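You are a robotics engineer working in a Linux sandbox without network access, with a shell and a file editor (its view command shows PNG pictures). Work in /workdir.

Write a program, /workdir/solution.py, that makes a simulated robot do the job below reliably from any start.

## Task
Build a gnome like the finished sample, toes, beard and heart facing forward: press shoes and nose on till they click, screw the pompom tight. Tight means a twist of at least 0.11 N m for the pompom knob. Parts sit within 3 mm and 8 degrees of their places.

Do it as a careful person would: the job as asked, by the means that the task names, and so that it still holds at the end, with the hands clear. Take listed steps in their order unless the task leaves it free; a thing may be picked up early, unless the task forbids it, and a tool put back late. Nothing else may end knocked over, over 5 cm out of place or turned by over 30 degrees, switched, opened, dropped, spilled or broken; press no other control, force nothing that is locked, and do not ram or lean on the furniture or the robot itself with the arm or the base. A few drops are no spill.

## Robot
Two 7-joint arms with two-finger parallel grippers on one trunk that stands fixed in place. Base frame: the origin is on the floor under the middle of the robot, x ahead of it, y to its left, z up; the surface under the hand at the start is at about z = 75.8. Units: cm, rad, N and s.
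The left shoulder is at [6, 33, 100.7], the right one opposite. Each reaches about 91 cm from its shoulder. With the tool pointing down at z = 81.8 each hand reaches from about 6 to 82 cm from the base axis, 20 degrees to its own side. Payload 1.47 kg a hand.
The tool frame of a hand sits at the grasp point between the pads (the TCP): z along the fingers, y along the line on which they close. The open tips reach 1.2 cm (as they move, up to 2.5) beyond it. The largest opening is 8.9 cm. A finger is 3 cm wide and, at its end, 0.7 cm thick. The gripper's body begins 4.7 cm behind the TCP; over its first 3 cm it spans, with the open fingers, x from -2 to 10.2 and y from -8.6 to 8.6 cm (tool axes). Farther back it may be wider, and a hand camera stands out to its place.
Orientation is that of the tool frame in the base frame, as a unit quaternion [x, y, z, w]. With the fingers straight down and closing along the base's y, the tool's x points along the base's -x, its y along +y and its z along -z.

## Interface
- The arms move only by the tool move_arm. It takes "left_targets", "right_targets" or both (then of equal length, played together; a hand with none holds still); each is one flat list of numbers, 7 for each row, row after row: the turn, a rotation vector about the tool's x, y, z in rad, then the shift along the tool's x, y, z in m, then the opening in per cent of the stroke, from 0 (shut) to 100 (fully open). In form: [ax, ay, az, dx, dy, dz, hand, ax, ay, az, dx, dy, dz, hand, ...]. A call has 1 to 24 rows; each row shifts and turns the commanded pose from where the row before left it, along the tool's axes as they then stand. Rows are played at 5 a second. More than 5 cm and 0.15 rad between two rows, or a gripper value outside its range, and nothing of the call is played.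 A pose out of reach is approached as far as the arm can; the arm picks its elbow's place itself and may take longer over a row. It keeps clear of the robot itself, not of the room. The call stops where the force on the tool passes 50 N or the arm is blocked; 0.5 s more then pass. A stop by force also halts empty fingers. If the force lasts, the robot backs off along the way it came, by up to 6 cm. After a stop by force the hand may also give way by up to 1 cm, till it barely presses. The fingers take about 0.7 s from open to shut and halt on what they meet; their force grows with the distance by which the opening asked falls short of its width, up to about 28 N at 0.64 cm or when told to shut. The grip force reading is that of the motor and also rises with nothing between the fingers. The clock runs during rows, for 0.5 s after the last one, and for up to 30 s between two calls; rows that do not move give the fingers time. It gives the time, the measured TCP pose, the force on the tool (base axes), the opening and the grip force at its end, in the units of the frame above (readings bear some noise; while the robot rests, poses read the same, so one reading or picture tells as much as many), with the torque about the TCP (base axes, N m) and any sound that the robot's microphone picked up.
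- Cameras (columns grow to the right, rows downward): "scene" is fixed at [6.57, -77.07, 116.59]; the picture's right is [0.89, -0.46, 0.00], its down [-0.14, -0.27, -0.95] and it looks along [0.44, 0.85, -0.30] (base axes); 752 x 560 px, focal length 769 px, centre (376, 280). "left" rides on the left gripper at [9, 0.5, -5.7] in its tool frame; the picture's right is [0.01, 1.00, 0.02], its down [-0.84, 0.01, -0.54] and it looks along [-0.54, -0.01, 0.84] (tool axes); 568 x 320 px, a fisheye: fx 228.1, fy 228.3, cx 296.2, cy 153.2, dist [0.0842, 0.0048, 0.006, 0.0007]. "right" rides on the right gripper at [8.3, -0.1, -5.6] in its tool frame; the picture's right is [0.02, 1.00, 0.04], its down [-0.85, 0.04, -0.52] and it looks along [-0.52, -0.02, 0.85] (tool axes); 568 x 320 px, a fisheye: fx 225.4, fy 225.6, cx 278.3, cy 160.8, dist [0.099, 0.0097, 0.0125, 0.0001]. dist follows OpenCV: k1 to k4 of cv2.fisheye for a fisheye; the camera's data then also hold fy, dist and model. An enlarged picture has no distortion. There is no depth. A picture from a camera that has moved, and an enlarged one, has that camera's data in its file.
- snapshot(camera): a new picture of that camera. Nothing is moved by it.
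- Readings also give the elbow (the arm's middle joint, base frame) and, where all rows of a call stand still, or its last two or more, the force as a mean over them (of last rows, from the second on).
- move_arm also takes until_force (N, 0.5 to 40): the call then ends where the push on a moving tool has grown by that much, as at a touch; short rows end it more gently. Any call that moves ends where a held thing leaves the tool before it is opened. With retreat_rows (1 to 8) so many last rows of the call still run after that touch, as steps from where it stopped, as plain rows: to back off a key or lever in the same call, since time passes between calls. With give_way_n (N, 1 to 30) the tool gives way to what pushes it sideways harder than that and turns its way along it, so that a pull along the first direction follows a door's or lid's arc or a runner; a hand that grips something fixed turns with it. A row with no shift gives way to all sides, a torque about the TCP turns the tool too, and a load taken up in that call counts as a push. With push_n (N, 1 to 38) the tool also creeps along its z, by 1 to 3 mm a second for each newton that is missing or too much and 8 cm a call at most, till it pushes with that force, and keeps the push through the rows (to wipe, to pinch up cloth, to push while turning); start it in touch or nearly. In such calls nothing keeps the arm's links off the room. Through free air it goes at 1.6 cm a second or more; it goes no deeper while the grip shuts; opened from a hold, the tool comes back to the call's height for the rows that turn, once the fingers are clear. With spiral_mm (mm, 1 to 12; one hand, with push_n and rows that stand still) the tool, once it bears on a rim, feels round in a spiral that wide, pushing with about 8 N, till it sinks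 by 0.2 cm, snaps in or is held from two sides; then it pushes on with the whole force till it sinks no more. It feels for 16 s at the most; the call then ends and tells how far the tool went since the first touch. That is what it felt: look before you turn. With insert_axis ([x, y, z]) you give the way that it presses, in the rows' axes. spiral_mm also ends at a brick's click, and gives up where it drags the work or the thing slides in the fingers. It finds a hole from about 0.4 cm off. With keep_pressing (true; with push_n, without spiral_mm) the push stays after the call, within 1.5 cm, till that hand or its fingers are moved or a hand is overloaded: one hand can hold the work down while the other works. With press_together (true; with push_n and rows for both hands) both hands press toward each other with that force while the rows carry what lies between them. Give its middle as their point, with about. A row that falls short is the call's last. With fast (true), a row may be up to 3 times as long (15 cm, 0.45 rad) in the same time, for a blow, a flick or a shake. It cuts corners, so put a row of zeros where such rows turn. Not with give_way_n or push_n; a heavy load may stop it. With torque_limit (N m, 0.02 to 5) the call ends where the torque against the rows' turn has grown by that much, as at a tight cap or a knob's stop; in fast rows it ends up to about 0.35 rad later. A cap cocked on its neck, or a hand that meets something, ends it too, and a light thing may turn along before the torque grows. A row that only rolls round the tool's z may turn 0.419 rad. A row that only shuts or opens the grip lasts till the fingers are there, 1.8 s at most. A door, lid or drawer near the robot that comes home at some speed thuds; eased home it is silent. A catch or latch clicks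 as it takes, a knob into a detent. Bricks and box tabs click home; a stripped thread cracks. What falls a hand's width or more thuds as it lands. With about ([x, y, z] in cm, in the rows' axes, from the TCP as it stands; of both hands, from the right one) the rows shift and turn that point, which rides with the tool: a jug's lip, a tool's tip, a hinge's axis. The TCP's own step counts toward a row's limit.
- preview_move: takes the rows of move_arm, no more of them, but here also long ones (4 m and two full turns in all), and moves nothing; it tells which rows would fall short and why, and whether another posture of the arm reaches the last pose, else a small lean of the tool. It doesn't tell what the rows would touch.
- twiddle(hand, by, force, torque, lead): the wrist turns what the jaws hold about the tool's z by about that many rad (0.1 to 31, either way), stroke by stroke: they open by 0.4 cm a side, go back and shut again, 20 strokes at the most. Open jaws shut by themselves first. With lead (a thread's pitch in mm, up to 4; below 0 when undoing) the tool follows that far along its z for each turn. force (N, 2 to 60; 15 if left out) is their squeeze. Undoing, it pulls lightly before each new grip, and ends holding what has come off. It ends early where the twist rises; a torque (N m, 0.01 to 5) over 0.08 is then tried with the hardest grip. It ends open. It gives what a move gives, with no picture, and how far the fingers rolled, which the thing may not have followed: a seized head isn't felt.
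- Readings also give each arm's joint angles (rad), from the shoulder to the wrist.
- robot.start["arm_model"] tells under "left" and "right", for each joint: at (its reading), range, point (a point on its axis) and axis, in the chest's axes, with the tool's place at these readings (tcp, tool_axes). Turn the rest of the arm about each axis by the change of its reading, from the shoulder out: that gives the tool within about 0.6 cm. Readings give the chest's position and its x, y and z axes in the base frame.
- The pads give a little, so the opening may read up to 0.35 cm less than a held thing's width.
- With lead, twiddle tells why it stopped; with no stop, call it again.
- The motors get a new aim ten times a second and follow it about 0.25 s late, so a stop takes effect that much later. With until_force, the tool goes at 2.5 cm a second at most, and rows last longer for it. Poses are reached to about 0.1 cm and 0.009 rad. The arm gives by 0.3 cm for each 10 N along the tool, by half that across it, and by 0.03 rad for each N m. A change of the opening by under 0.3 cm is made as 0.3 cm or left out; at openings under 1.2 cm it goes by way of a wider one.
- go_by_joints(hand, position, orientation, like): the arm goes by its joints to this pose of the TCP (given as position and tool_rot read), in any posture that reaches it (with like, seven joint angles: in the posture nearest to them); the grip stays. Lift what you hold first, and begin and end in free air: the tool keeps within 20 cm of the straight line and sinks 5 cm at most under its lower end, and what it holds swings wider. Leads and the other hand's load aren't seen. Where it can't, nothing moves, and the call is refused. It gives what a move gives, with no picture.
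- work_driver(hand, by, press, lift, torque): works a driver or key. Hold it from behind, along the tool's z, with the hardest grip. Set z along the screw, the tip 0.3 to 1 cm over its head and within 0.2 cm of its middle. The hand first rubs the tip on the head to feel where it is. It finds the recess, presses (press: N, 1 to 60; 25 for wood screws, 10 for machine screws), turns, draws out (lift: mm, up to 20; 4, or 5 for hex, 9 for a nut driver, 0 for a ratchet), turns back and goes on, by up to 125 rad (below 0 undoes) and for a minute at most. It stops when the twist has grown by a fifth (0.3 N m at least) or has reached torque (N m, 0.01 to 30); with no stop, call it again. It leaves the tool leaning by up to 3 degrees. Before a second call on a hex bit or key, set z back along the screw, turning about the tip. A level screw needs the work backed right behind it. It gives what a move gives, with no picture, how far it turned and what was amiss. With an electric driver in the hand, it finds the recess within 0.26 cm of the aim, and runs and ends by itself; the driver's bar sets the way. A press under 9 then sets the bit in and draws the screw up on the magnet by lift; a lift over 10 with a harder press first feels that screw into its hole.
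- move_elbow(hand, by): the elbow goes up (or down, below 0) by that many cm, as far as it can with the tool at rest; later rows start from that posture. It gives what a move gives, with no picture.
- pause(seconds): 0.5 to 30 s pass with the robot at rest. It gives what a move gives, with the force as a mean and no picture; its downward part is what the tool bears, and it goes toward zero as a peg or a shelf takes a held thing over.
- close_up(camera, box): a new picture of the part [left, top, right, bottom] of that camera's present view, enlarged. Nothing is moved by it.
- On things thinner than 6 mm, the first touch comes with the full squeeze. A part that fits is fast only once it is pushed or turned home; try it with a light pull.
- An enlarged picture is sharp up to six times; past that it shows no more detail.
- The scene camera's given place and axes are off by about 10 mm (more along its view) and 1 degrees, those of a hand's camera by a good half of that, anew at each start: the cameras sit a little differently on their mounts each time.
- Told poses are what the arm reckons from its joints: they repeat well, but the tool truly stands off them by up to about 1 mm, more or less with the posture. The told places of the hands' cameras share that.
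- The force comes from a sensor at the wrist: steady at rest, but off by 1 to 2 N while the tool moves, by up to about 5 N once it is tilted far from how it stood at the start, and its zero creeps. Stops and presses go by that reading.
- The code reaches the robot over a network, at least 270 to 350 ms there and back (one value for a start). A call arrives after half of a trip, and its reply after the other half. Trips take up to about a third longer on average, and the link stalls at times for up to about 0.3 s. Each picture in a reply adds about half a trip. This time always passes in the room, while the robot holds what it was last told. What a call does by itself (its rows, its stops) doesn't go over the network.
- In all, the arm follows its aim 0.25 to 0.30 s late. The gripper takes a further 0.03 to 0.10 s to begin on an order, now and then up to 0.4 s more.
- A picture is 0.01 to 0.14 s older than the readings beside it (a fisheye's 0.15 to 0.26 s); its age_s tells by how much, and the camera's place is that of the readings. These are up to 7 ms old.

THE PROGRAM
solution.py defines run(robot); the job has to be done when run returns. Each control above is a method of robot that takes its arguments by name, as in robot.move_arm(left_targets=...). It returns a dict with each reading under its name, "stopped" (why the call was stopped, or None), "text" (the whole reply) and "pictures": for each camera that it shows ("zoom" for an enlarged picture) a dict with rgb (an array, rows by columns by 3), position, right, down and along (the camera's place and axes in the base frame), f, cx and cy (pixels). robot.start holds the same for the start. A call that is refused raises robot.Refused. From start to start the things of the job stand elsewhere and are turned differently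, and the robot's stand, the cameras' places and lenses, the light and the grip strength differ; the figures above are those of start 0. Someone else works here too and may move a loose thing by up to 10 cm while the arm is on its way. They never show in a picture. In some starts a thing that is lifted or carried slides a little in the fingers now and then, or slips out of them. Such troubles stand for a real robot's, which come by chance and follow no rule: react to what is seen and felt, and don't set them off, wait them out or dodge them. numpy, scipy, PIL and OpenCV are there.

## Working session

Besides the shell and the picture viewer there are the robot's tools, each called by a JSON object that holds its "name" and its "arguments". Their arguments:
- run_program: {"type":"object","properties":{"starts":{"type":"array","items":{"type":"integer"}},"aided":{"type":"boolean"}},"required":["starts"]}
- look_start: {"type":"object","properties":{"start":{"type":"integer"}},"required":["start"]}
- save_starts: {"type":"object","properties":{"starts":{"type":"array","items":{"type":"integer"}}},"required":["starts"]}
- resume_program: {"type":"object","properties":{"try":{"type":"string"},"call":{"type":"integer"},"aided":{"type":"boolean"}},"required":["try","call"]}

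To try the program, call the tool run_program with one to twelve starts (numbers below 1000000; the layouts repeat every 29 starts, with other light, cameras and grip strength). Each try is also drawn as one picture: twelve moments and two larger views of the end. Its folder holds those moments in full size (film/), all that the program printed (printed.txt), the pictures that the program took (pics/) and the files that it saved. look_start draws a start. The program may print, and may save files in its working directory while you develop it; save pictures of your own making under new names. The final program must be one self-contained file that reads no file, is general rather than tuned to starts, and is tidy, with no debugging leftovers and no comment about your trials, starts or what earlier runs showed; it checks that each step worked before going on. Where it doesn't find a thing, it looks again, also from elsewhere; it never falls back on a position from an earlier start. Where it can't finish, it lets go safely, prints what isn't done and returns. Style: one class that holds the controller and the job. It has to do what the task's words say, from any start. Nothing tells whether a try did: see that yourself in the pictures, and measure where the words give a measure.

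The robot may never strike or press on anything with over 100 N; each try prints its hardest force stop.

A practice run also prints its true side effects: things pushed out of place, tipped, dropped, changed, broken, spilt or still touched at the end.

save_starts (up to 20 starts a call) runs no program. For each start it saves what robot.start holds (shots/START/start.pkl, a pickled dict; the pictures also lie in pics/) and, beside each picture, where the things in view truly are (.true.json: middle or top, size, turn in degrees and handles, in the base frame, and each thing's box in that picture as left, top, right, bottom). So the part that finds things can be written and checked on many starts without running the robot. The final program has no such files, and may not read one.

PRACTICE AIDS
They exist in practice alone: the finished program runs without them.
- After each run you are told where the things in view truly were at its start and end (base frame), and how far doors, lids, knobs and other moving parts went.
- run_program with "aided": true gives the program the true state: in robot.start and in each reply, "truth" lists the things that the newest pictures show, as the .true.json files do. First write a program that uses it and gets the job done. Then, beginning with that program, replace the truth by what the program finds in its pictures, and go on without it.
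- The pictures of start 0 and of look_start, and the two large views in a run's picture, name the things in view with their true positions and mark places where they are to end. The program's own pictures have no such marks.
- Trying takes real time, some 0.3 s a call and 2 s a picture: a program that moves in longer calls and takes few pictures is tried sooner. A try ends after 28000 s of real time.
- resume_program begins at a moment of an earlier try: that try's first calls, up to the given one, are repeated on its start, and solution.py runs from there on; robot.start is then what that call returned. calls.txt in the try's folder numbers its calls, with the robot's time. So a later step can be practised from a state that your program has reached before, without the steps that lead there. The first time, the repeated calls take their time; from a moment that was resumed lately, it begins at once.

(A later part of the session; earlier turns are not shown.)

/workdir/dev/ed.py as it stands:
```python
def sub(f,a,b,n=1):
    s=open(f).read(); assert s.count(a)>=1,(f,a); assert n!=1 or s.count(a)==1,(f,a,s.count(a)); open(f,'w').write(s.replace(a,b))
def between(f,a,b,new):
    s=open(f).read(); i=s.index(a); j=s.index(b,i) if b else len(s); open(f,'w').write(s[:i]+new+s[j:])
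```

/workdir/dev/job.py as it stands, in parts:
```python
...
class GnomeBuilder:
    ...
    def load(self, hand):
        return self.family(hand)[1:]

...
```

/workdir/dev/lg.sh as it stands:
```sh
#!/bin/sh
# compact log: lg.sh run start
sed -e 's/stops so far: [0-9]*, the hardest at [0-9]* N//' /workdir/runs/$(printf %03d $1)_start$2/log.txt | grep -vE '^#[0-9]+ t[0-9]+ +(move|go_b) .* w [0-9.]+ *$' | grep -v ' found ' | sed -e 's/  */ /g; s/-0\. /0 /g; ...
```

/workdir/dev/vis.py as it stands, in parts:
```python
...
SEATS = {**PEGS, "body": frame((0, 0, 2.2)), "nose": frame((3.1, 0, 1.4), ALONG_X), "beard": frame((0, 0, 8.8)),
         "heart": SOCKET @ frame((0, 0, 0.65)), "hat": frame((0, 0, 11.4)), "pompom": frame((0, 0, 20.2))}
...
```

```bash
cd /workdir/dev; sed -n 830,1099p job.py
```

```text
    def insert(self, name, give):
        """Starts the held part on its peg or rod, or in its hole, feeling round if it does not go."""
        hand, entry = give.hand, ENTRIES[kind(name)]
        self.check_hold(name)
        self.measure(host(name), self.look_twice(hand, host(name)))
        self.exit[hand] = give.way(self.holding(name, self.seated(name)))
        self.withdraw(hand)
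        self.glide(hand, self.holding(name, self.seated(name) @ frame((entry + 0.8) * UP)))
        for attempt, aside in enumerate(FEELING[:1] + FEELING):
            if attempt == (name != "heart") and not self.load(OTHER[hand]):
                self.post_watcher(name)
            self.sight(name)
            if np.linalg.norm(turn_of((self.local[name] @ give.grasp.tool)[:3, :3])[:2]) > 0.25:
                raise Trouble("the %s has tipped in the fingers" % kind(name))
            seat = self.seated(name)
            self.settle(hand, self.holding(name, seat @ frame(aside + (entry + 0.3) * UP)))
            self.feed(hand, shifted(self.aim[hand], -0.95 * seat[:3, 2]), 2.5)
            if self.height(name) < entry - 0.3:
                return
            self.move(hand, shifted(self.aim[hand], 0.8 * seat[:3, 2]))
        raise Trouble("the %s does not go on" % kind(name))

    def lower(self, name, give):
        """Slides the part down to its seat and lets it go; the hat just above it, so as not to turn the beard."""
        hand = give.hand
        if self.height(name) > 2:
            self.glide(hand, shifted(self.aim[hand], (0.7 - self.height(name)) * UP))
        self.square(name)
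        self.feed(hand, shifted(self.aim[hand], ((0.25 if name == "hat" else -0.8) - self.height(name)) * UP), 8 if name == "heart" else 2)
        if self.height(name) > 0.7:
            raise Trouble("the %s does not go down" % kind(name))
        self.release(name, "base", give.way)

    def square(self, name):
        """Turns the held part about its seat's axis till it faces forward."""
        if SYMMETRY[kind(name)] < 3:
            self.check_hold(name)
            pose, hand = self.pose(name), self.parent[name]
            self.move(hand, pose @ frame(rotation=yawed(yaw_of(inverse(pose) @ self.seated(name)))) @ inverse(pose) @ self.aim[hand])

    def lay_back(self, hold):
        """Holds the beard with its back on the table, which bears the push on the nose."""
        self.bring("beard", hold)
        self.check_hold("beard")
        goal = self.holding("beard", hold.pose)
        self.glide(hold.hand, shifted(goal, 0.7 * UP))
        self.feed(hold.hand, shifted(goal, -0.9 * UP), 2.5)

    def push_home(self, name, hand):
        """Presses on the very top of the part with the shut fingertips."""
        self.attach(name, host(name), self.seated(name))
        self.measure(name, self.look_twice(hand, name))
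        if abs(yaw_of(inverse(self.seated(name)) @ self.pose(name))) > 3:
            raise Trouble("the %s has turned on its peg" % kind(name))
        self.grip(hand, 0)
        axis, goal = self.pose(name)[:3, 2], self.plan_push(name, hand)
        self.exit[hand] = shifted(goal, 4 * axis)
        self.withdraw(hand)
        self.settle(hand, goal)
        self.feed(hand, shifted(self.aim[hand], -5.2 * axis), 36, 0.3, 1.1)
        self.ease(hand)
        self.withdraw(hand)

    def press(self, name, give):
        """Presses the part onto its peg till it clicks: in the grip, and then harder than the grip can."""
        hand, clicks = give.hand, self.clicks
        self.square(name)
        try:
            self.feed(hand, shifted(self.aim[hand], -(self.height(name) + 1.1) * self.seat(name)[:3, 2]), 14)
            self.release(name, host(name), give.way)
            for _ in range(3):
                if self.clicks == clicks:
                    self.push_home(name, hand)
        finally:
            if self.clicks > clicks:
                self.clicked.add(name)
                self.done.add(name)

    def steady(self, hand):
        """Presses the base onto the table with the shut fingers, if the hand can get there; tells whether it does."""
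        sweep = carry(self.tool(OTHER[hand]), lathe((12, -11), (12, -2)))
        tree = cKDTree(np.vstack([self.obstacles().data, sweep]))
        hold = cheapest(self.extend(holds(STEADYING_GRASPS, [hand]), alike("body", self.pose("base")), backed(6), tree, 0))
        if hold:
            self.grip(hand, 0)
            self.travel(hand, hold.way(hold.pose @ hold.grasp.tool), hold.joints)
            self.glide(hand, hold.pose @ hold.grasp.tool)
        return bool(hold) and self.bear_down(hand)

    def bear_down(self, hand):
        """Sets the steadying fingers down afresh; tells whether they press."""
        self.ease(hand)
        self.move(hand, shifted(self.aim[hand], 0.4 * UP))
        return self.feed(hand, shifted(self.aim[hand], -3.2 * UP), 15, 0.3) > 10

    def turn_left(self, hand):
        """How far the wrist can still turn clockwise."""
        return 2.8 + self.arm[hand].side * self.joints(hand)[6]

    def spin(self, hand, angle, **options):
        count = 1 + int(abs(angle) / 0.4)
        return self.play(hand, [[0, 0, angle / count, 0, 0, 0]] * count, self.aim[hand] @ frame(rotation=turn([0, 0, angle])), **options)

    def regrip(self, hand, steadied):
        """Lets go of the pompom, turns the wrist back and takes it again, centred on the rod and clear of the hat."""
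        helper = OTHER[hand]
        self.grip(hand, 4.3)
        pushes = [self.force(helper)]
        self.spin(hand, self.turn_left(hand) - 5.5)
        pushes.append(self.force(helper))
        self.settle(hand, frame((self.seat("pompom") @ GRASPS["pompom"][0].tool)[:3, 3], self.aim[hand][:3, :3]))
        pushes.append(self.force(helper))
        if steadied and (np.linalg.norm(np.ptp(pushes, axis=0)) > 2 or pushes[-1][2] < 8):
            self.bear_down(helper)
        if self.grip(hand, 0) < 2.5:
            raise Trouble("the pompom is not on the rod")

    def screw(self, give):
        """Screws the pompom down stroke by stroke, and tightens it till the wrist feels enough twist at rest."""
        hand, firm = give.hand, 0
        self.attach("pompom", "base")
        try:
            self.grip(hand, 4.3)
            zero, steadied = self.twist(hand), self.steady(OTHER[hand])
            push = 3 if steadied else 8
            for _ in range(14):
                self.regrip(hand, steadied)
                if self.spin(hand, self.turn_left(hand) - 0.9, rest=0, push_n=push, torque_limit=0.08):
                    if steadied:
                        self.bear_down(OTHER[hand])
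                    for _ in range(10):
                        self.spin(hand, 0.07, rest=0, **{} if steadied else {"push_n": push})
                        firm += self.twist(hand) - zero >= TIGHT
                        if firm == 2:
                            return
            raise Trouble("the pompom does not get tight")
        finally:
            self.grip(hand, 4.3)
            self.exit[hand] = give.way(self.aim[hand])
            self.withdraw(hand)

    def inspect(self, name):
        """Checks by pictures from two sides that the part sits right, and that those before it still do."""
        holder, views = host(name), []
        self.attach(name, holder, self.seated(name))
        parts = [part for part in self.family(holder)[1:] if self.faults[part] < 3]
        telling = [part for part in parts if part not in ("body", "beard", "hat")] or [name]
        points = np.array([self.surface([part]).mean(0) for part in telling])
        hand = "left" if points[:, 1].mean() > 0 else "right"
        for aside in (-40, 40):
            self.watch(hand, telling, points, [yaw_of(self.pose(holder)) + 180 + aside], 50)
            views.append(self.look(hand, self.surface(self.family(holder)), 1.0))
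        self.park(hand)
        self.measure(holder, views)
        self.done.add(name)
        for part in parts:
            self.judge(part, views)

    def judge(self, name, views):
        """Counts a fault against a part that does not sit right, and has it fitted again unless it has clicked on for good."""
        self.faults[name] += 1
        self.done -= {name} - self.clicked
        self.measure(name, views)
        off, firm = inverse(self.seated(name)) @ self.pose(name), name in self.clicked
        if firm or name not in CLICKING and np.linalg.norm(off[:3, 3]) < 0.3:
            self.attach(name, host(name), self.seated(name) @ frame(rotation=off[:3, :3]))
            if abs(yaw_of(off)) < (8 if firm else 5):
                self.done.add(name)
                self.faults[name] -= 1

    def make_way(self, name):
        """Moves the base or the part to where a hand can bring them together."""
        if name != "nose" and self.seat_cost(name) == np.inf:
            self.set_down("base", self.plan_base(name))
        else:
            takes = self.takes(name, GRASPS[kind(name)] + SHIFTING_GRASPS.get(kind(name), []))
            self.set_down(name, self.plan_rest(name, takes or self.level_takes(name)))
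        self.clear_hands()

    def stand_up(self, name):
        """Turns a fallen part toward its feet, or takes the beard back to its stand, and looks how it has come to lie."""
        tree, grasps = cKDTree(self.surface(self.family(name), name)), ROLLING_GRASPS[kind(name)]
        gaps = room(place_balls(np.array([grasp.tool for grasp in grasps]), np.vstack(hand_balls(grasps[0].width))), tree)
        takes = self.takes(name, [grasp for grasp, gap in zip(grasps, gaps) if gap > -0.12])
        self.set_down(name, self.plan_rest(name, takes) if name == "beard" else self.plan_righting(name, takes + self.level_takes(name)))
        self.clear_hands()
        if not self.on_stand(name) and not self.examine(name, carry(self.pose(name), MIDDLES[kind(name)])):
            raise Trouble("the %s has rolled off" % kind(name))

    def install(self, name):
        """Fits one part, or makes way for it if no hand can bring it to its seat."""
        for part in (host(name), name):
            if self.fallen(part):
                return self.stand_up(part)
        grasps = GRASPS[kind(name)]
        if name == "beard" and self.parent[name]:
            grasps = TURNING_GRASPS + ([] if self.parent["hat"] else grasps)
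        hold, give = self.plan_meeting() if name == "nose" else (None, cheapest(self.to_seat(name, self.takes(name, grasps))))
        if not give and self.parent[name]:
            self.faults[name] = 3
            return self.done.add(name)
        if not give or name == "hat" and self.seat_cost(name) == np.inf:
            return self.make_way(name)
        if hold:
            self.lay_back(hold)
        if self.parent[name]:
            self.grasp(name, give)
        else:
            self.bring(name, give)
            self.insert(name, give)
        if name == "pompom":
            self.screw(give)
        else:
            (self.press if name in CLICKING else self.lower)(name, give)
        self.clear_hands()
        self.inspect(name)

    def put_away(self, name, wary):
        """Sets the held part down; when wary of things that were moved, by a high way and where it lay before."""
        hand = self.parent[name]
        held = holds([Grasp(inverse(self.local[name]), round(self.width(hand), 1), 0)], [hand])
        back = wary and cheapest(self.extend(held, alike(name, self.taken[name]), raised(19), self.obstacles(name)))
        high = shifted(self.aim[hand], max(self.table + 22 - self.pose(name)[2, 3], 0) * UP)
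        if wary and self.clear_to(hand, high):
            self.exit[hand] = high
            self.withdraw(hand)
        self.set_down(name, back or self.plan_rest(name, held))

    def clear_hands(self, wary=False):
        """Lets go of what the hands hold, on its seat or at a resting place, and parks them; a loose nose comes off the beard."""
        for hand in sorted(HANDS, key=lambda hand: ("beard" in self.load(hand), bool(self.load(hand)))):
            for name in filter(self.engaged, self.load(hand)[:1]):
                if name != "nose" or name in self.clicked:
                    self.release(name, host(name), OFF_SEAT)
            self.withdraw(hand)
            for name in self.load(hand)[:1]:
                self.put_away(name, wary)
            self.park(hand)

    def give_up(self):
        """Clears the hands; what cannot be taken to a resting place is lowered till it touches."""
        with suppress(Trouble):
            self.clear_hands()
        for hand in HANDS:
            for name in self.load(hand)[:1]:
                with suppress(Trouble):
                    self.move(hand, shifted(self.aim[hand], (self.table - self.surface([name])[:, 2].min()) * UP), step=1, until_force=5)
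                    self.release(name, None, OFF_SEAT)

    def build(self):
        tries, unsure, wary = Counter(), True, False
        while (name := next((name for name in SEATS if name not in self.done), None)) and tries[name] < 14:
            tries[name] += 1
            try:
                self.surveyed = False
                if unsure:
                    self.clear_hands(wary)
                    if self.parent[name] is None and name in ("nose", "pompom"):
                        self.attach(name, None, NOWHERE)
                    self.survey()
                unsure = True
                self.install(name)
                unsure = False
            except Trouble as trouble:
                tries[name] += 6 * isinstance(trouble, Lost)
                wary = isinstance(trouble, Moved)
                print("%s: %s" % (name, trouble))
        self.give_up()
        left = [name for name in SEATS if name not in self.done or self.faults[name] >= 3]
        print("not done: " + ", ".join(left) if left else "the gnome is built")
```

```bash
cd /workdir/dev; cat geo.py; cat aid.py; cat rundev.py; cat ld.py; cat mkres.py
```

```text
FULL = 8.88
TABLE = 75.8
MAT = 0.3
NOWHERE = np.eye(4)
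ROUGH_HAND = np.array([(0, 0, -1, 3.5), (0, 4, -6, 4.5), (0, -4, -6, 4.5), (0, 0, -12, 6), (9, 0, -8, 2.5), (0, 3.5, -1, 3), (0, -3.5, -1, 3)])

def box_balls(box):
    """Balls (x, y, z, radius) that fill a rounded box."""
    radius = box[6] + min(box[3:6].min(), 0.5)
    spans = [np.linspace(-half, half, 1 + int(np.ceil(2 * half / max(1.2 * radius, 0.6) - 1e-6))) for half in box[3:6] + box[6] - radius]
    centres = np.stack(np.meshgrid(*spans), -1).reshape(-1, 3) + box[:3]
    return np.c_[centres, np.full(len(centres), radius)]

@lru_cache
def hand_balls(opening):
    """The hand as balls in the tool frame: its body, and its fingers."""
    filled = [box_balls(box) for box in hand_boxes(opening)]
    return np.vstack([filled[k] for k in (0, 1, 2, 3, 4, 5, 9, 13)]), np.vstack([filled[k] for k in (6, 7, 8, 10, 11, 12)])

def place_balls(tools, balls):
    centres = balls[:, :3] @ tools[:, :3, :3].transpose(0, 2, 1) + tools[:, None, :3, 3]
    return np.concatenate([centres, np.broadcast_to(balls[:, 3:], centres.shape[:2] + (1,))], 2)

def room(balls, tree, floor=-np.inf):
    """The least gap from each set of balls to the tree's points and to the floor."""
    gap = np.minimum(tree.query(balls[..., :3], distance_upper_bound=11)[0], balls[..., 2] - floor)
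    return (gap - balls[..., 3]).min(-1, initial=9)

def thinned(points, spacing):
    return points[np.unique(np.floor(points / spacing), axis=0, return_index=True)[1]]

def skin(pieces):
    """Points all over the surface of the pieces."""
    triangles = np.vstack([piece.points[ConvexHull(piece.points).simplices] for piece in pieces])
    shares = np.array([(a, b, 8 - a - b) for a in range(9) for b in range(9 - a)]) / 8
    return thinned((shares @ triangles).reshape(-1, 3), 0.4)

SLICE = turned((7.1, 0), (7.1, 2.15))
BULK = {"heart": [block((0, 0, 9.9), np.array((0.7, 0.25, 1.3)))], "base": [SLICE], "sample": [SLICE, turned((6.5, 2.2), (4, 11.5))]}
SKINS = {name: skin(shape + BULK.get(name, [])) for name, shape in SHAPES.items()}

MIDDLES = {name: (points.min(0) + points.max(0)) / 2 for name, points in SKINS.items()}

def lying_poses(name, balance, headings):
    """The poses in which the part, balanced at that point, can come to rest after tipping toward these headings."""
    planes = ConvexHull(np.vstack([piece.points for piece in SHAPES[name]]) - balance).equations
    downs = np.array([pointing(heading, tilt)[:, 2] for tilt in (0, 180, *range(45, 180, 15)) for heading in headings])
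    for _ in range(3):
        faces = planes[(downs @ (planes[:, :3] / -planes[:, 3:]).T).argmax(1)]
        downs = faces[:, :3]
    poses = []
    for *down, depth in faces:
        if all(pose[2, :3] @ down > -0.98 for pose in poses):
            rotation = turn([0, np.arccos(np.clip(-down[2], -1, 1)), 0]) @ turn([0, 0, -np.arctan2(down[1], down[0])])
            poses.append(frame(-depth * UP - rotation @ balance, rotation))
    return poses

LYING = {"shoe": lying_poses("shoe", (0.5, 0, 0.85), (90, 270)), "beard": lying_poses("beard", (0.6, 0, 0.8), range(0, 360, 30)),
         "nose": lying_poses("nose", (0, 0, 0.9), [0]), "pompom": lying_poses("pompom", (0, 0, 1.3), [0]),
         "body": lying_poses("body", (0, 0, 3.3), [0]), "hat": lying_poses("hat", (0, 0, 3.1), [0]), "heart": [frame((0, 0, 0.6), ALONG_X)]}

Grasp = namedtuple("Grasp", "tool width cost")

def pinch(width, height, lowest, heading, tilt, cost=0.0, ahead=0.0, at=np.eye(4)):
    """A grasp across a part's z axis at that height, with the fingertips no lower than `lowest`."""
    sin, cos = abs(np.sin(rad(tilt))), np.cos(rad(tilt))
    depth = (height - lowest - (1.5 - ahead * np.sign(tilt)) * sin + 0.45 * (sin + cos - 1)) / cos
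    rotation = pointing(heading, tilt)
    return Grasp(at @ frame(height * UP - rotation @ [ahead, 0, fingertip(width) - depth], rotation), width, cost)

def stick_grasp(tilt):
    """The corners of the fingers on the heart's stick, so that it can be stood up."""
    rotation = pointing(180, tilt)
    corner = rotation @ [-1.05, 0, fingertip(0.6) - 0.45]
    return Grasp(frame([0, 0, 6.6] - corner, rotation), 0.6, abs(tilt - 45) / 60)

def rolling_grasps(width, centre, depth, headings):
    """Grasps from all round closing lines through that point, which lies that deep between the pads."""
    return [Grasp(frame(centre, pointing(heading, tilt)) @ frame((ahead, 0, depth - fingertip(width))), width, abs(ahead) / 3)
            for heading, tilt, ahead in product(headings, range(0, 360, 12), (-0.9, 0, 0.9))]

def level_grasps(name, pose):
    """Grasps from above with a level closing line, in whatever pose the part lies."""
    points, grasps = carry(pose, np.vstack([piece.points for piece in SHAPES[name][:2]])), []
    for heading in range(0, 360, 15):
        across = points @ yawed(heading)[:, 1]
        near, far = (points[np.abs(across - end) < 0.04].mean(0) for end in (across.min(), across.max()))
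        askew = np.arccos(min(unit(far - near) @ yawed(heading)[:, 1], 1))
        grasps += [Grasp(inverse(pose) @ tool, width, cost + 0.5 + 5 * askew)
                   for tool, width, cost in rolling_grasps(round(5 * np.ptp(across)) / 5, (near + far) / 2, 0.5, [heading]) if tool[2, 2] < -0.6 and width < 7]
    return grasps

GRASPS = {
    "shoe": [pinch(2.5, 1.1, 0.3, 180 + off, tilt, abs(tilt - 5) / 40, 0.005 * tilt - 0.1) for off in (-7, 7) for tilt in (0, 7, 14, 21)]
            + [pinch(2.5, 1.1, 0.3, off, tilt, 0.5 + abs(tilt) / 40, 0.1) for off in (-7, 7) for tilt in (0, -7, -14)],
    "nose": [pinch(2.2, 0.9, 0.3, 0, tilt, abs(tilt) / 25, 0.03 * tilt) for tilt in (0, 12, -12, 24, -24)],
    "pompom": [pinch(3.0, 1.3, 0.4, 0, 0)],
    "body": [pinch(5.6, 3.9, 2.3, 0, tilt, abs(tilt - 42) / 50, -0.3) for tilt in (38, 42, 46, 50)],
    "hat": [pinch(4.2, 4.8, 4.2, 0, tilt, abs(tilt) / 20) for tilt in (0, 10, -10)],
    "beard": [pinch(5.6, 1.7, 0.6, back + off, tilt, abs(tilt - 42) / 50 + abs(off) / 100, -0.3)
              for back in (0, 180) for off in (0, 15, -15, 30, -30) for tilt in (38, 42, 46)],
    "heart": [stick_grasp(tilt) for tilt in (45, 35, 55)],
}
LAYING_GRASPS = [pinch(5.6, 1.5, 0.55, heading, tilt, abs(tilt) / 100) for heading, tilt in ((0, -28), (0, -44), (180, 0), (180, 14), (180, 28))]
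ROD_GRASPS = [pinch(0.8, 18.5, 17.5, heading, tilt, abs(tilt) / 50, 0.02 * tilt) for heading in range(0, 360, 30) for tilt in (15, -15, 35, -35)]
TURNING_GRASPS = [Grasp(frame((4.0, 0, 1.4), pointing(180, tilt)) @ frame((0.95 - tilt / 130, 0, 0.45 - fingertip(2.2))), 2.2, abs(tilt - 45) / 60)
                  for tilt in (20, 32, 45, 60)]
SHIFTING_GRASPS = {
    "shoe": [pinch(2.5, 1.1, 0.3, heading, tilt, abs(tilt) / 50, 0.02 * tilt) for heading, tilt in ((0, 14), (0, 28), (180, -14), (180, -28))]
            + [pinch(3.8, 1.1, 0.35, heading, tilt, 0.8 + abs(tilt) / 50, 0.03 * tilt, frame((0.65, 0, 0)))
               for heading in (90, 270) for tilt in (0, 12, -12, 24, -24)],
    "pompom": [pinch(3.0, 1.3, 0.4, 0, tilt, abs(tilt) / 50, 0.025 * tilt) for tilt in (15, -15, 30, -30)],
    "hat": [pinch(4.2, 4.8, 3.9, 0, tilt, abs(tilt) / 20, 0.025 * tilt) for tilt in (25, -25)],
    "body": [pinch(5.6, 4.9, 3.6, 0, tilt, abs(tilt) / 50) for tilt in (0, 20, -20)],
    "beard": [pinch(5.6, 1.5, 0.55, heading, tilt, abs(tilt) / 50) for heading in (0, 180) for tilt in (0, 12, -12, 24, -24)],
    "heart": [pinch(0.6, 0.6, 0.25, heading, 0, 0.3, at=frame((0.6, 0, along), ALONG_X.T)) for heading in (0, 180) for along in (6.5, 4.5)],
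}
ROLLING_GRASPS = {
    "shoe": rolling_grasps(3.8, (0.65, 0, 0.7), 0.5, (90, 270)),
    "nose": rolling_grasps(2.2, (0, 0, 0.9), 0.5, [0]),
    "pompom": rolling_grasps(3.0, (0, 0, 1.3), 0.6, [0]),
    "body": rolling_grasps(5.6, (0, 0, 3.3), 1.2, [0]),
    "hat": rolling_grasps(5.8, (0, 0, 1.1), 0.8, [0]),
    "beard": rolling_grasps(5.6, (0, 0, 1.6), 0.8, [back + off for back in (0, 180) for off in (0, 20, -20, 40, -40)]),
}
STEADYING_GRASPS = [pinch(0.0, 2.8, 2.8, heading, tilt, abs(abs(tilt) - 30) / 50, 1.2 * np.sign(tilt), frame((5.4, 0, 0)))
                    for heading in range(0, 360, 45) for tilt in (30, -30, -45) if tilt * np.cos(rad(heading)) < 1]

def kind(name):
    return name.rstrip("12")

def alike(name, pose):
    """The poses in which the part looks the same."""
    count = SYMMETRY[kind(name)]
    return np.array([pose @ frame(rotation=yawed(360 * k / count)) for k in range(count)])

def penalty(margin, enough):
    return np.where(margin > 0, np.maximum(1 - margin / enough, 0) ** 2, np.inf)

def raised(height, axis=UP):
    """The way along the axis by that much."""
    return lambda tools: shifted(tools, height * axis)

def backed(length, rise=0):
    """The way back along the fingers, and up."""
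    return lambda tools: shifted(tools, rise * UP) @ frame((0, 0, -length))

import pickle,time,traceback
np.set_printoptions(suppress=True,linewidth=200,precision=2)
def column(xy,z0,z1,r):
    return lathe(*[(0.01,z1),(r,z1),(r,z0)],at=frame((*xy,0)),sides=int(8+r*8))
KEYS={'log slice base':'base','gnome body':'body','gnome beard':'beard','gnome hat':'hat','heart pick':'heart','gnome shoe':'shoe','gnome nose':'nose','pompom knob':'pompom','finished sample gnome':'sample','drying stand':'stand','sample sign':'sign'}
def truth_poses(T):
    out={}
    for t in T:
        key=KEYS.get(t['name'])
        if key is None or 'size' not in t: continue
        if key=='shoe': key='shoe2' if 'shoe1' in out else 'shoe1'
        p=frame((*t['centre'][:2],t['foot_top_z'][0]),yawed(t['yaw']-90))
        if key[:4]=='shoe': p=p@frame((-0.65,0,0))
        if key=='beard': p=p@frame((-0.6,0,4.3))
        if key=='heart': p=frame(t['centre'],p[:3,:3]@ALONG_X)@frame((0,0,-5.95))
        out[key]=p
    return out

class Dev(GnomeBuilder):
    def __init__(self,robot):
        self.log,self.pics,self.fits,self.n,self.marks,self.ids=[],[],[],0,[],[]
        self.out=open('log.txt','w'); self.truth=None
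        super().__init__(robot)
    def say(self,*a): print('#%d t%.0f'%(self.n,self.state['t']),*a,file=self.out,flush=True)
    def call(self,control,**a):
        self.n+=1
        try: stopped=super().call(control,**a)
        except Refusal as e: self.say('-- refused',e,a if control!='move_arm' else ''); raise
        r=self.state
        self.log.append((self.n,control,a,{k:v for k,v in r.items() if k not in('pictures','text','truth')}))
        extra=[l[:110] for l in r['text'].split('\n') if l.strip() and not l.startswith(('stops so far','head pan','t:','left_','right_','chest','left joints','right joints'))]
        if extra:
            h=a.get('hand') or ('left' if 'left_targets' in a else 'right'); self.show(h,'   '+control[:4],extra)
        return stopped
    def show(self,h,tag='',extra=()):
        r=self.state
        self.say(tag,h[0],np.array(r[h+'_position']),'F',r[h+'_contact_force'],'tw %.2f'%self.twist(h),'w',r[h+'_grip_width'],*extra)
    def picture(self,hand,middle,half):
        zoom=self.robot.close_up
        class R:
            def close_up(_,**a): r=zoom(**a); self.truth=r.get('truth'); return r
        robot,self.robot=self.robot,R()
        try: v=super().picture(hand,middle,half)
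        finally: self.robot=robot
        self.n+=1; self.ids.append(v.rgb)
        if any(t['name'] in KEYS and 'size' in t and t['centre'][2]<60 for t in self.truth or []): raise SystemError('on the floor')
        self.pics.append(dict(jpg=cv2.imencode('.jpg',v.rgb[...,::-1],[1,92])[1],pose=v.pose,f=v.f,centre=v.centre,tag='#%d'%self.n,hand=hand,tool={h:self.tool(h) for h in HANDS},width={h:self.width(h) for h in HANDS},fixed=hand in self.fix,balls=self.posed(OTHER[hand],self.joints(OTHER[hand]))[1][0,7:20],truth=self.truth))
        return v
    def against(self,name,pose):
        P=[p for n,p in truth_poses(self.truth or []).items() if kind(n)==kind(name)]
        T=[t for t in self.truth or [] if KEYS.get(t['name'])==kind(name) and 'size' in t]
        if not T: return ''
        c=carry(pose,CENTRES[kind(name)]); t=min(T,key=lambda t:np.linalg.norm(c-t['centre']))
        return 'err %s'%(c-t['centre']).round(1)+(' %.0f'%((yaw_of(pose)-t['yaw']+270)%360-180) if SYMMETRY[kind(name)]<3 else '')
    def refine(self,name,views,spread,about,swell=0.0,guesses=()):
        before=self.pose(name); f=super().refine(name,views,spread,about,swell,guesses)
        idx=[[k for k,p in enumerate(self.ids) if p is v.rgb][0] for v in views]
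        self.fits.append(dict(name=name,idx=idx,before=before,fit=tuple(f),spread=spread,about=about,swell=swell,poses={n:self.pose(n) for n in THINGS},family=self.family(name),eyes=[v.pose for v in views]))
        d=inverse(before)@f.pose
        self.say('  fit%d'%(len(self.fits)-1),name,self.parent[name],f.pose[:3,3].round(2),'%.1f'%yaw_of(f.pose),'d',d[:3,3].round(2),np.degrees(turn_of(d[:3,:3])).round(1),'sup %.2f len %.0f'%f[2:],self.against(name,f.pose))
        return f
    def identify(self,name,views):
        super().identify(name,views); self.say('  found',name,self.pose(name)[:3,3],'%.0f'%yaw_of(self.pose(name)),'up',self.pose(name)[2,:3])
    def tour(self,hand,ahead):
        v=super().tour(hand,ahead); self.say('  tour',hand,'edge %.0f table %.2f'%(self.edge[hand],self.table)); return v
    def feed(self,hand,goal,*a):
        k=len(self.log); p0=self.tool(hand)[:3,3]; f0=self.force(hand); ax=unit((goal-self.aim[hand])[:3,3])
        push=super().feed(hand,goal,*a)
        self.say('  feed',' '.join('%.2f:%.0f'%((r[hand+'_position']-p0)@ax,(f0-r[hand+'_contact_force'])@ax) for *_,r in self.log[k:]),*['h %.2f'%self.height(n) for n in self.load(hand)[:1]])
        return push
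    def spin(self,hand,angle,**o):
        s=super().spin(hand,angle,**o)
        if angle>0: self.show(hand,'  spin %.2f'%angle)
        return s
    def mark(self,what):
        self.say('==',what)
        self.marks.append((self.n,pickle.dumps({k:getattr(self,k) for k in 'aim exit opening lens mount fix edge table floor parent local clutter bench faults swell clicks clicked done snags'.split() if k!='lens'})))
    def install(self,name):
        self.mark(name)
        if name==self.stop: raise SystemError('enough')
        try: super().install(name)
        except Trouble as e: self.say('!!',e); raise
    surveys=0; most=5; stop=None
    def survey(self):
        self.surveys+=1
        if self.surveys>self.most: raise SystemError('too many surveys')
        super().survey()
    def post_watcher(self,name): self.say('-- watcher'); super().post_watcher(name); self.say('  shift',self.watcher)
    def examine(self,name,point):
        k=len(self.pics); ok=super().examine(name,point); p=self.pose(name)
        T=[(t['centre'],t.get('tilt')) for t in self.truth or [] if KEYS.get(t['name'])==kind(name) and 'size' in t]
        self.fits.append(dict(name=name,idx=list(range(k,len(self.pics))),before=frame(point),fit=(p,0,0,0),poses={n:self.pose(n) for n in THINGS},family=self.family(name)))
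        self.say('-- examine%d'%(len(self.fits)-1),name,point.round(1),ok,carry(p,CENTRES[kind(name)]).round(1),'tilt %.0f'%np.degrees(np.arccos(np.clip(p[2,2],-1,1))),'true',T); return ok
    def inspect(self,name): self.say('  inspect'); super().inspect(name)
    def push_home(self,name,h): super().push_home(name,h); self.say('-- push lean %.0f'%np.degrees(np.arcsin(-self.pose(name)[:3,2]@self.aim[h][:3,0])))
    def bear_down(self,h): self.say('-- bear'); return super().bear_down(h)
    def grip(self,hand,opening):
        w=super().grip(hand,opening)
        if opening==0 and w>.2: self.show(hand,'  grip',['G',self.state[hand+'_grasp_force'],'tilt %.0f'%np.degrees(np.arcsin(-self.tool(hand)[2,0]))])
        return w
    def clear_hands(self,wary=False):
        try: super().clear_hands(wary)
        except Trouble as e: self.say('!! clear',e); raise
    def set_down(self,name,takes):
        self.say('-- set down',name); super().set_down(name,takes)
    def save(self):
        pickle.dump({'pics':self.pics,'log':self.log,'truth':self.robot.start.get('truth'),'fix':self.fix,'mount':self.mount,'fits':self.fits,'marks':self.marks,'lens':{h:{k:v for k,v in l.items() if k!='rgb'} for h,l in self.lens.items()}},open('data.pkl','wb'))
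CENTRES={'base':(0,0,10.72),'sample':(0,0,11.5),'body':(0,0,3.3),'hat':(0,0,4.4),'beard':(.55,0,-.85),'heart':(0,0,5.95),'shoe':(.65,0,1.05),'nose':(0,0,1),'pompom':(0,0,1.4)}
def run(robot):
    c=Dev(robot)
    try: c.build()
    except SystemError as e: print(e)
    finally: c.say('end'); c.save()
import sys,pickle,glob; sys.path.insert(0,'/workdir')
exec(compile(''.join(open(f'/workdir/dev/{f}.py').read() for f in 'core vis geo det job aid'.split()),'/workdir/solution.py','exec'))
from mont import mont
def load(run,start='*'):
    d=pickle.load(open(glob.glob(f'/workdir/runs/{int(run):03d}_start{start}/data.pkl')[0],'rb'))
    for p in d['pics']:
        pose=p['pose'] if p['fixed'] or p['hand'] not in d['fix'] else p['pose']@d['fix'][p['hand']]
        p['view']=View(cv2.imdecode(p['jpg'],1)[...,::-1].copy(),pose,p['f'],p['centre'],[b for h in HANDS for b in hand_blockers(p['tool'][h],p['width'][h])[6*(h==p['hand']):]]+[ball_blocker(b) for b in p.get('balls',[])])
    return d
def show(ims,out='a',cols=4,h=None,labels=None):
    o=[]
    for k,im in enumerate(ims):
        im=np.ascontiguousarray(im[...,::-1]).copy()
        if labels is not None: cv2.putText(im,str(labels[k]),(4,22),0,0.7,(0,255,0),2)
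        o.append(im)
    mont(o,f'/workdir/pics/{out}.png',cols,h)
def bright(im,gain): return (255*(im/255.)**(1/gain)).astype(np.uint8)
def showp(P,idx,out='a',cols=4,h=None,gain=1):
    show([bright(P[i]['view'].rgb,gain) for i in idx],out,cols,h,[f"{i} {P[i]['tag']}" for i in idx])
def rect(view,o,a,b,ra,rb,ppc=30,grid=1.0,gain=1.0):
    u=np.arange(ra[0],ra[1],1/ppc); v=np.arange(rb[1],rb[0],-1/ppc)
    X=np.array(o)+u[None,:,None]*np.array(a)+v[:,None,None]*np.array(b)
    uv=project(view,X).astype(np.float32)
    im=bright(cv2.remap(view.rgb,uv[...,0],uv[...,1],cv2.INTER_CUBIC),gain)
    if grid:
        ov=im.copy()
        for k in np.arange(np.ceil(ra[0]/grid),ra[1]/grid):
            x=int(round((k*grid-ra[0])*ppc)); cv2.line(ov,(x,0),(x,len(v)),(0,255,255) if k else (255,0,0),1)
        for k in np.arange(np.ceil(rb[0]/grid),rb[1]/grid):
            y=int(round((rb[1]-k*grid)*ppc)); cv2.line(ov,(0,y),(len(u),y),(0,255,255) if k else (255,0,0),1)
        im=cv2.addWeighted(im,0.75,ov,0.25,0)
        st=max(1,int(np.ceil(34/(ppc*grid))))
        for k in np.arange(np.ceil(ra[0]/grid),ra[1]/grid):
            if k%st==0: cv2.putText(im,'%g'%round(k*grid,2),(int((k*grid-ra[0])*ppc)-6,len(v)-4),0,0.4,(255,255,0),1)
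        for k in np.arange(np.ceil(rb[0]/grid),rb[1]/grid):
            if k%st==0: cv2.putText(im,'%g'%round(k*grid,2),(0,int((rb[1]-k*grid)*ppc)+4),0,0.4,(255,255,0),1)
    return im
def fit_case(d,k):
    """shape and covered views of logged fit k"""
    f=d['fits'][k]; P=f['poses']; back=inverse(P[f['name']])
    shape=[moved(p,back@P[n]) for n in f['family'] for p in SHAPES[kind(n)]]
    oth=[moved(p,P[n]) for n in P if n not in f['family'] and not np.allclose(P[n],NOWHERE) for p in SHAPES[kind(n)]+BULK.get(n,[])]
    oth+=[moved(p,P['heart']) for p in BULK['heart']]
    V=[d['pics'][i]['view'] for i in f['idx']]
    return f,shape,[v._replace(covers=v.covers+oth,pose=e) for v,e in zip(V,f.get('eyes',[v.pose for v in V]))]
def drawn(view,shape,poses,gain=1.5):
    im=bright(view.rgb,gain).copy()
    for pose,col in zip(poses,[(0,255,0),(255,0,255),(0,255,255)]):
        for p in project(view,seen_outline(view,[moved(q,pose) for q in shape],0.12)[0]):
            cv2.circle(im,tuple(np.rint(p*16).astype(int).tolist()),16,col,-1,cv2.LINE_AA,4)
    return im
def showf(d,ks,out='a',cols=4,h=None,gain=1.5):
    ims,lab=[],[]
    for k in ks:
        f,shape,views=fit_case(d,k)
        for v,i in zip(views,f['idx']): ims.append(drawn(v,shape,[f['fit'][0]],gain)); lab.append(f"f{k} {d['pics'][i]['tag']}")
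    show(ims,out,cols,h,lab)
def calls(d,a,b):
    for n,c,arg,r in d['log']:
        if a<=n<=b:
            h=arg.get('hand') or ('left' if 'left_targets' in arg else 'right'); R=Rotation.from_quat(r[h+'_tool_rot']).as_matrix()
            print(n,'t%.0f'%r['t'],c[:4],h[0],np.array(r[h+'_position']),'z',R[:,2].round(2),'F',r[h+'_contact_force'],'w',r[h+'_grip_width'],r[h+'_grasp_force'],r.get('heard') or '',(r['stopped'] or '')[:50])
def story(d,names,tol=0.25,ytol=2.5):
    """changes of the true places over the pictures"""
    last={}
    for p in d['pics']:
        o=''
        for t in p['truth'] or []:
            k=KEYS.get(t['name'])
            if k in names and 'size' in t:
                if k not in last or np.linalg.norm(np.subtract(t['centre'],last[k]['centre']))>tol or abs((t['yaw']-last[k]['yaw']+180)%360-180)>ytol:
                    last[k]=t; o+=' %s%s %.0f'%(k,t['centre'],t['yaw'])
        if o: print(p['tag'],o)
def revive(run,s,k):
    """a builder in the state of mark k"""
    import os; d=load(run,s); n,blob=d['marks'][k]; st=pickle.load(open(f'/workdir/shots/{s%29}/start.pkl','rb'))
    r=[r for m,c,a,r in d['log'] if m<=n][-1]; st['chest position']=r['chest position']
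    class R: start=st
    c=GnomeBuilder(R); c.state=r; c.__dict__.update(pickle.loads(blob)); return c,d
def misses(d,k,gain=1.2,size=800):
    f,shape,views=fit_case(d,k); dbg={}; fit=fit_pose(shape,f['fit'][0],views,[.002]*3+[.02]*3+[.01],None,f['fit'][1],dbg); i=0; ims=[]
    for v,(P,N) in zip(views,dbg['keep']):
        z=size/568; im=cv2.resize(bright(v.rgb,gain),None,fx=z,fy=z)
        for p,g,t in zip(project(v,P),dbg['good'][i:],dbg['top'][i:]):
            cv2.circle(im,tuple(np.rint(((p+.5)*z-.5)*16).astype(int).tolist()),14,(0,255,0) if g else (255,0,0) if t>4 else (0,80,255),-1,cv2.LINE_AA,4)
        i+=len(P); ims.append(im)
    return ims
# mkres.py RUN START MARK script.py : solution.py that revives the builder at that mark (resume at the printed call); script defines go(c)
import sys,pickle,glob,base64,numpy as np
run,s,k=map(int,sys.argv[1:4]); d=pickle.load(open(f'/workdir/runs/{run:03d}_start{s}/data.pkl','rb')); n,blob=d['marks'][k]
st=pickle.load(open(f'/workdir/shots/{s%29}/start.pkl','rb'))
lens=d.get('lens') or {h:{k:v for k,v in st['pictures'][h].items() if k!='rgb'} for h in ('left','right')}
src=''.join(open(f'/workdir/dev/{f}.py').read() for f in 'core vis geo det job aid drops drop'.split())
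src+='\nimport base64\nSAVED=pickle.loads(base64.b64decode(%r))\n'%base64.b64encode(pickle.dumps((pickle.loads(blob),lens,d['truth'])))+open(sys.argv[4]).read()+'''
def run(robot):
    state,lens,truth=SAVED
    robot.start['pictures']={h:dict(l,rgb=np.zeros((320,568,3),np.uint8)) for h,l in lens.items()}; robot.start['truth']=truth
    c=Drop(robot); c.__dict__.update(state); c.n=%d; c.drops={}
    try: go(c)
    except SystemError as e: print(e)
    finally: c.say('end'); c.save()
'''%n
open('/workdir/solution.py','w').write(src); print('resume at',n,[m[0] for m in d['marks']])
```

```bash
cd /workdir/dev; python - <<'E'
from ed import *
sub('aid.py',"for n in self.load(hand)[:1]])","for n in self.load(hand)[:1] if n in SEATS])")
E
./lg.sh 34 340 | sed -n '/#174/,/#385/p' | cut -c1-160 | head -70
```

```text
#174 t308 go_b l [47.88 -20.7 92.53] F [0.3, 0.5, -0.7] tw 0.00 w 0.0 heard: thud stopped (left hand): the held thing left the tool; the commanded pose is now t
#174 t308 !! the shoe slipped out
#208 t360 tour left edge 52 table 75.89
#239 t406 tour right edge 53 table 75.89
#239 t406 fit15 base None [43.7 -9.23 75.86] 22.5 d [0.03 -0.06 -0.05] [-0.1 0 0.3] sup 0.84 len 156 err [-0.1 -0.2 0] 1
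#239 t406 fit16 sample None [40.8 35.52 75.98] -168.6 d [-0.01 0.01 0] [0 0.1 0] sup 0.88 len 193 err [0.1 0.3 0.1] 0
#239 t406 fit17 hat None [45.21 -33.45 75.92] 0.0 d [0.01 -0.01 0.01] [-0.2 -0.1 0] sup 0.97 len 176 err [0 0 0.]
#239 t406 fit18 body None [27.84 -13.57 75.85] 0.0 d [0.33 0.59 -0.04] [0 0 -0.] sup 0.03 len 176 err [-5.2 6.1 -0.1]
#239 t406 fit19 beard None [44.46 21.95 82.76] -155.7 d [0 0 -0.01] [0 -0.1 -0.3] sup 0.78 len 187 err [0.1 0 0] 0
#239 t406 fit20 heart None [44.82 3.88 76.49] -133.5 d [0.04 -0.01 0] [-0.1 -0.2 0.8] sup 0.94 len 137 err [-0.1 0 0] 74
#239 t406 fit21 pompom None [29.45 9.26 75.9] 0.0 d [0 0 0.02] [0 0 -0.] sup 0.96 len 47 err [0.1 0 0]
#239 t406 fit22 nose None [35.5 -23.6 75.91] -0.0 d [0 0.01 0] [0 0 0.] sup 0.92 len 34 err [0 -0.1 0]
#239 t406 fit23 body base [43.46 -9.91 78.] 22.5 d [-0.48 -0.54 -0.05] [0 0 0.] sup 0.03 len 150 err [10.5 9.8 2.1]
#261 t445 -- examine24 body [32.6 -20 78.9] True [33. -19.7 79.2] tilt 0 true [([33.0, -19.7, 79.2], 0)]
#261 t445 fit25 shoe2 base [49.05 -10.74 77.75] 65.6 d [-0.24 -1.45 -0.32] [0 0.1 43.1] sup 0.32 len 47 err [1.5 -4.8 -0.4] 46
#282 t488 -- examine26 shoe2 [48.6 -16.8 77.1] True [48.5 -16.4 77.] tilt 0 true [([48.5, -16.4, 77.0], 0), ([47.8, -5.3, 79.2], 0)]
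#282 t488 == shoe2
#282 t488 -- set down shoe2
#290 t530 fit27 shoe2 None [48. -16. 75.89] -43.8 d [-0.03 -0.04 -0.01] [0 0 0.2] sup 0.98 len 23 err [0 -0.1 -0.1] 0
#292 t535 move r [48.52 -16.38 80.18] F [0.5, -0.8, 0.8] tw -0.03 w 4.29 stopped in row 7 (right hand): the force on the tool changed by as much as was asked; t
#293 t536 move r [48.55 -16.37 80.16] F [-0.7, -1.2, 2.9] tw 0.01 w 4.29 stopped in row 1 (right hand): the force on the tool changed by as much as was asked; t
#295 t539 move r [48.73 -16.07 79.99] F [-0.7, -1.6, 3.3] tw 0.01 w 4.32 stopped in row 1 (right hand): the force on the tool changed by as much as was asked; t
#296 t540 move r [48.81 -16.01 79.99] F [-0.9, -1.9, 3.4] tw -0.01 w 4.32 stopped in row 2 (right hand): the force on the tool changed by as much as was asked; 
#297 t542 move r [48.85 -15.99 80.01] F [-0.1, -1.8, 1.7] tw -0.00 w 4.29 stopped in row 2 (right hand): the force on the tool changed by as much as was asked; 
#298 t544 move r [48.82 -15.96 80.03] F [-0.4, -1.5, 2.2] tw 0.00 w 4.32 stopped in row 2 (right hand): the force on the tool changed by as much as was asked; t
#298 t544 !! something is in the right hand's way
#333 t597 tour left edge 52 table 75.89
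#364 t645 tour right edge 53 table 75.89
#364 t645 fit28 base None [43.65 -9.19 75.82] 22.3 d [-0.03 0.06 -0.04] [-0.1 -0.1 -0.3] sup 0.86 len 157 err [-0.1 -0.2 -0.1] 0
#364 t645 fit29 sample None [40.81 35.52 75.97] -168.7 d [-0.01 0 -0.01] [0 0 -0.1] sup 0.89 len 194 err [0.1 0.3 0.1] 0
#364 t645 fit30 hat None [45.18 -33.45 75.99] 0.0 d [-0.03 0 0.06] [-0.1 0 0] sup 0.97 len 176 err [0 0 0.1]
#364 t645 fit31 body None [33.01 -19.77 75.89] 0.4 d [-0.02 -0.03 0] [-0.1 0.2 0] sup 0.91 len 157 err [0 -0.1 0]
#364 t645 fit32 beard None [44.44 21.94 82.78] -155.6 d [0.02 0.01 0.02] [-0.1 -0.1 0.1] sup 0.78 len 188 err [0 0 0.] 0
#364 t645 fit33 heart None [44.82 3.88 76.47] -127.4 d [0.02 -0.01 0] [0 0 0.6] sup 0.95 len 136 err [-0.1 0 0] 80
#364 t645 fit34 pompom None [29.44 9.26 75.9] 0.0 d [-0.01 0 -0.01] [0 0 -0.] sup 0.97 len 47 err [0 0 -0.]
#364 t645 fit35 nose None [35.49 -23.61 75.93] -0.0 d [-0.01 0 0.02] [0 0 -0.] sup 0.99 len 32 err [0 -0.1 0]
#364 t645 fit36 shoe2 None [48.01 -16.03 75.88] -44.0 d [0.02 -0.02 -0.02] [0 0 -0.2] sup 0.87 len 61 err [0 -0.1 -0.1] 0
#364 t645 == shoe2
#372 t661 fit37 shoe2 None [48.06 -15.98 75.92] -43.8 d [0.01 0.07 0.05] [0 0 0.2] sup 0.99 len 27 err [0 0 -0.] 0
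#374 t666 move r [48.59 -16.24 80.13] F [-1.2, -1.2, 3.6] tw 0.01 w 4.29 stopped in row 7 (right hand): the force on the tool changed by as much as was asked; t
#375 t668 move r [48.54 -16.32 80.12] F [-0.9, -1.4, 1.4] tw 0.01 w 4.29 stopped in row 1 (right hand): the force on the tool changed by as much as was asked; t
#377 t670 move r [48.73 -16.1 80.09] F [-0.8, -2.2, 1.6] tw 0.01 w 4.29 stopped in row 1 (right hand): the force on the tool changed by as much as was asked; th
#378 t671 move r [48.8 -16.04 80.07] F [-1.0, -1.2, 2.8] tw 0.03 w 4.29 stopped in row 2 (right hand): the force on the tool changed by as much as was asked; th
#379 t673 move r [48.8 -16.01 80.11] F [-0.8, -1.4, 1.5] tw -0.00 w 4.29 stopped in row 2 (right hand): the force on the tool changed by as much as was asked; t
#380 t675 move r [48.82 -15.95 80.14] F [-0.7, -1.7, 2.1] tw 0.02 w 4.29 stopped in row 2 (right hand): the force on the tool changed by as much as was asked; t
#380 t675 !! something is in the right hand's way
#415 t726 tour left edge 52 table 75.89
#446 t774 tour right edge 53 table 75.89
#446 t774 fit38 base None [43.59 -9.14 75.82] 22.2 d [-0.03 0.07 -0.01] [-0.1 -0.1 0] sup 0.84 len 157 err [-0.1 -0.2 -0.1] 0
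#446 t774 fit39 sample None [40.82 35.54 75.97] -168.7 d [-0.02 -0.02 0] [0 0 0.] sup 0.89 len 193 err [0.1 0.3 0.1] 0
#446 t774 fit40 hat None [45.19 -33.45 75.98] 0.0 d [0.01 0 -0.01] [0 0 0.] sup 0.96 len 176 err [0 0 0.1]
#446 t774 fit41 body None [32.99 -19.77 75.88] 0.4 d [-0.02 0 -0.02] [0 0.1 0] sup 0.91 len 157 err [0 -0.1 0]
#446 t774 fit42 beard None [44.46 21.95 82.74] -155.7 d [-0.02 0 -0.03] [0 0 -0.1] sup 0.79 len 188 err [0.1 0 0] 0
#446 t774 fit43 heart None [44.82 3.87 76.46] -128.8 d [0.01 0.01 0] [0 -0.1 0.5] sup 0.95 len 136 err [-0.1 0 0] 78
#446 t774 fit44 pompom None [29.45 9.26 75.89] 0.0 d [0.01 0.01 -0.01] [0 0 0.] sup 0.96 len 47 err [0.1 0 0]
#446 t774 fit45 nose None [35.5 -23.6 75.94] 0.0 d [0 0.01 0.01] [0 0 0.] sup 0.98 len 32 err [0 -0.1 0]
#446 t774 fit46 shoe2 None [48.02 -16.05 75.83] -43.3 d [0.02 -0.07 -0.09] [0 0 0.4] sup 0.86 len 62 err [0 -0.1 -0.1] 1
#446 t774 == shoe2
#455 t793 fit47 shoe2 None [48.14 -16. 76.02] -43.8 d [0.05 0.11 0.19] [0 0 -0.5] sup 0.99 len 28 err [0.1 -0.1 0.1] 0
#457 t798 move l [48.44 -16.24 80.36] F [0.8, 1.5, 1.0] tw 0.02 w 4.32 stopped in row 7 (left hand): the force on the tool changed by as much as was asked; the 
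#458 t799 move l [48.43 -16.27 80.37] F [0.8, 1.1, 0.8] tw 0.02 w 4.32 stopped in row 1 (left hand): the force on the tool changed by as much as was asked; the 
#459 t800 move l [48.46 -16.28 80.35] F [0.5, 0.9, 1.4] tw 0.02 w 4.32 stopped in row 1 (left hand): the force on the tool changed by as much as was asked; the 
#461 t803 move l [48.4 -16.24 80.34] F [0.5, 0.7, 1.2] tw 0.02 w 4.32 stopped in row 1 (left hand): the force on the tool changed by as much as was asked; the c
#462 t804 move l [48.36 -16.18 80.41] F [0.3, 0.2, 1.8] tw 0.02 w 4.32 stopped in row 2 (left hand): the force on the tool changed by as much as was asked; the 
#463 t806 move l [48.36 -16.14 80.41] F [-0.3, 0.6, 2.1] tw 0.06 w 4.32 stopped in row 2 (left hand): the force on the tool changed by as much as was asked; the
#464 t807 move l [48.4 -16.14 80.37] F [0.0, 0.7, 1.3] tw 0.03 w 4.32 stopped in row 2 (left hand): the force on the tool changed by as much as was asked; the c
#464 t807 !! something is in the left hand's way
#500 t863 tour left edge 52 table 75.89
#531 t908 tour right edge 53 table 75.89
#531 t908 fit48 base None [43.6 -9.15 75.85] 22.0 d [0 -0.01 0.04] [-0.1 0 -0.3] sup 0.88 len 155 err [-0.1 -0.2 0] -0
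```

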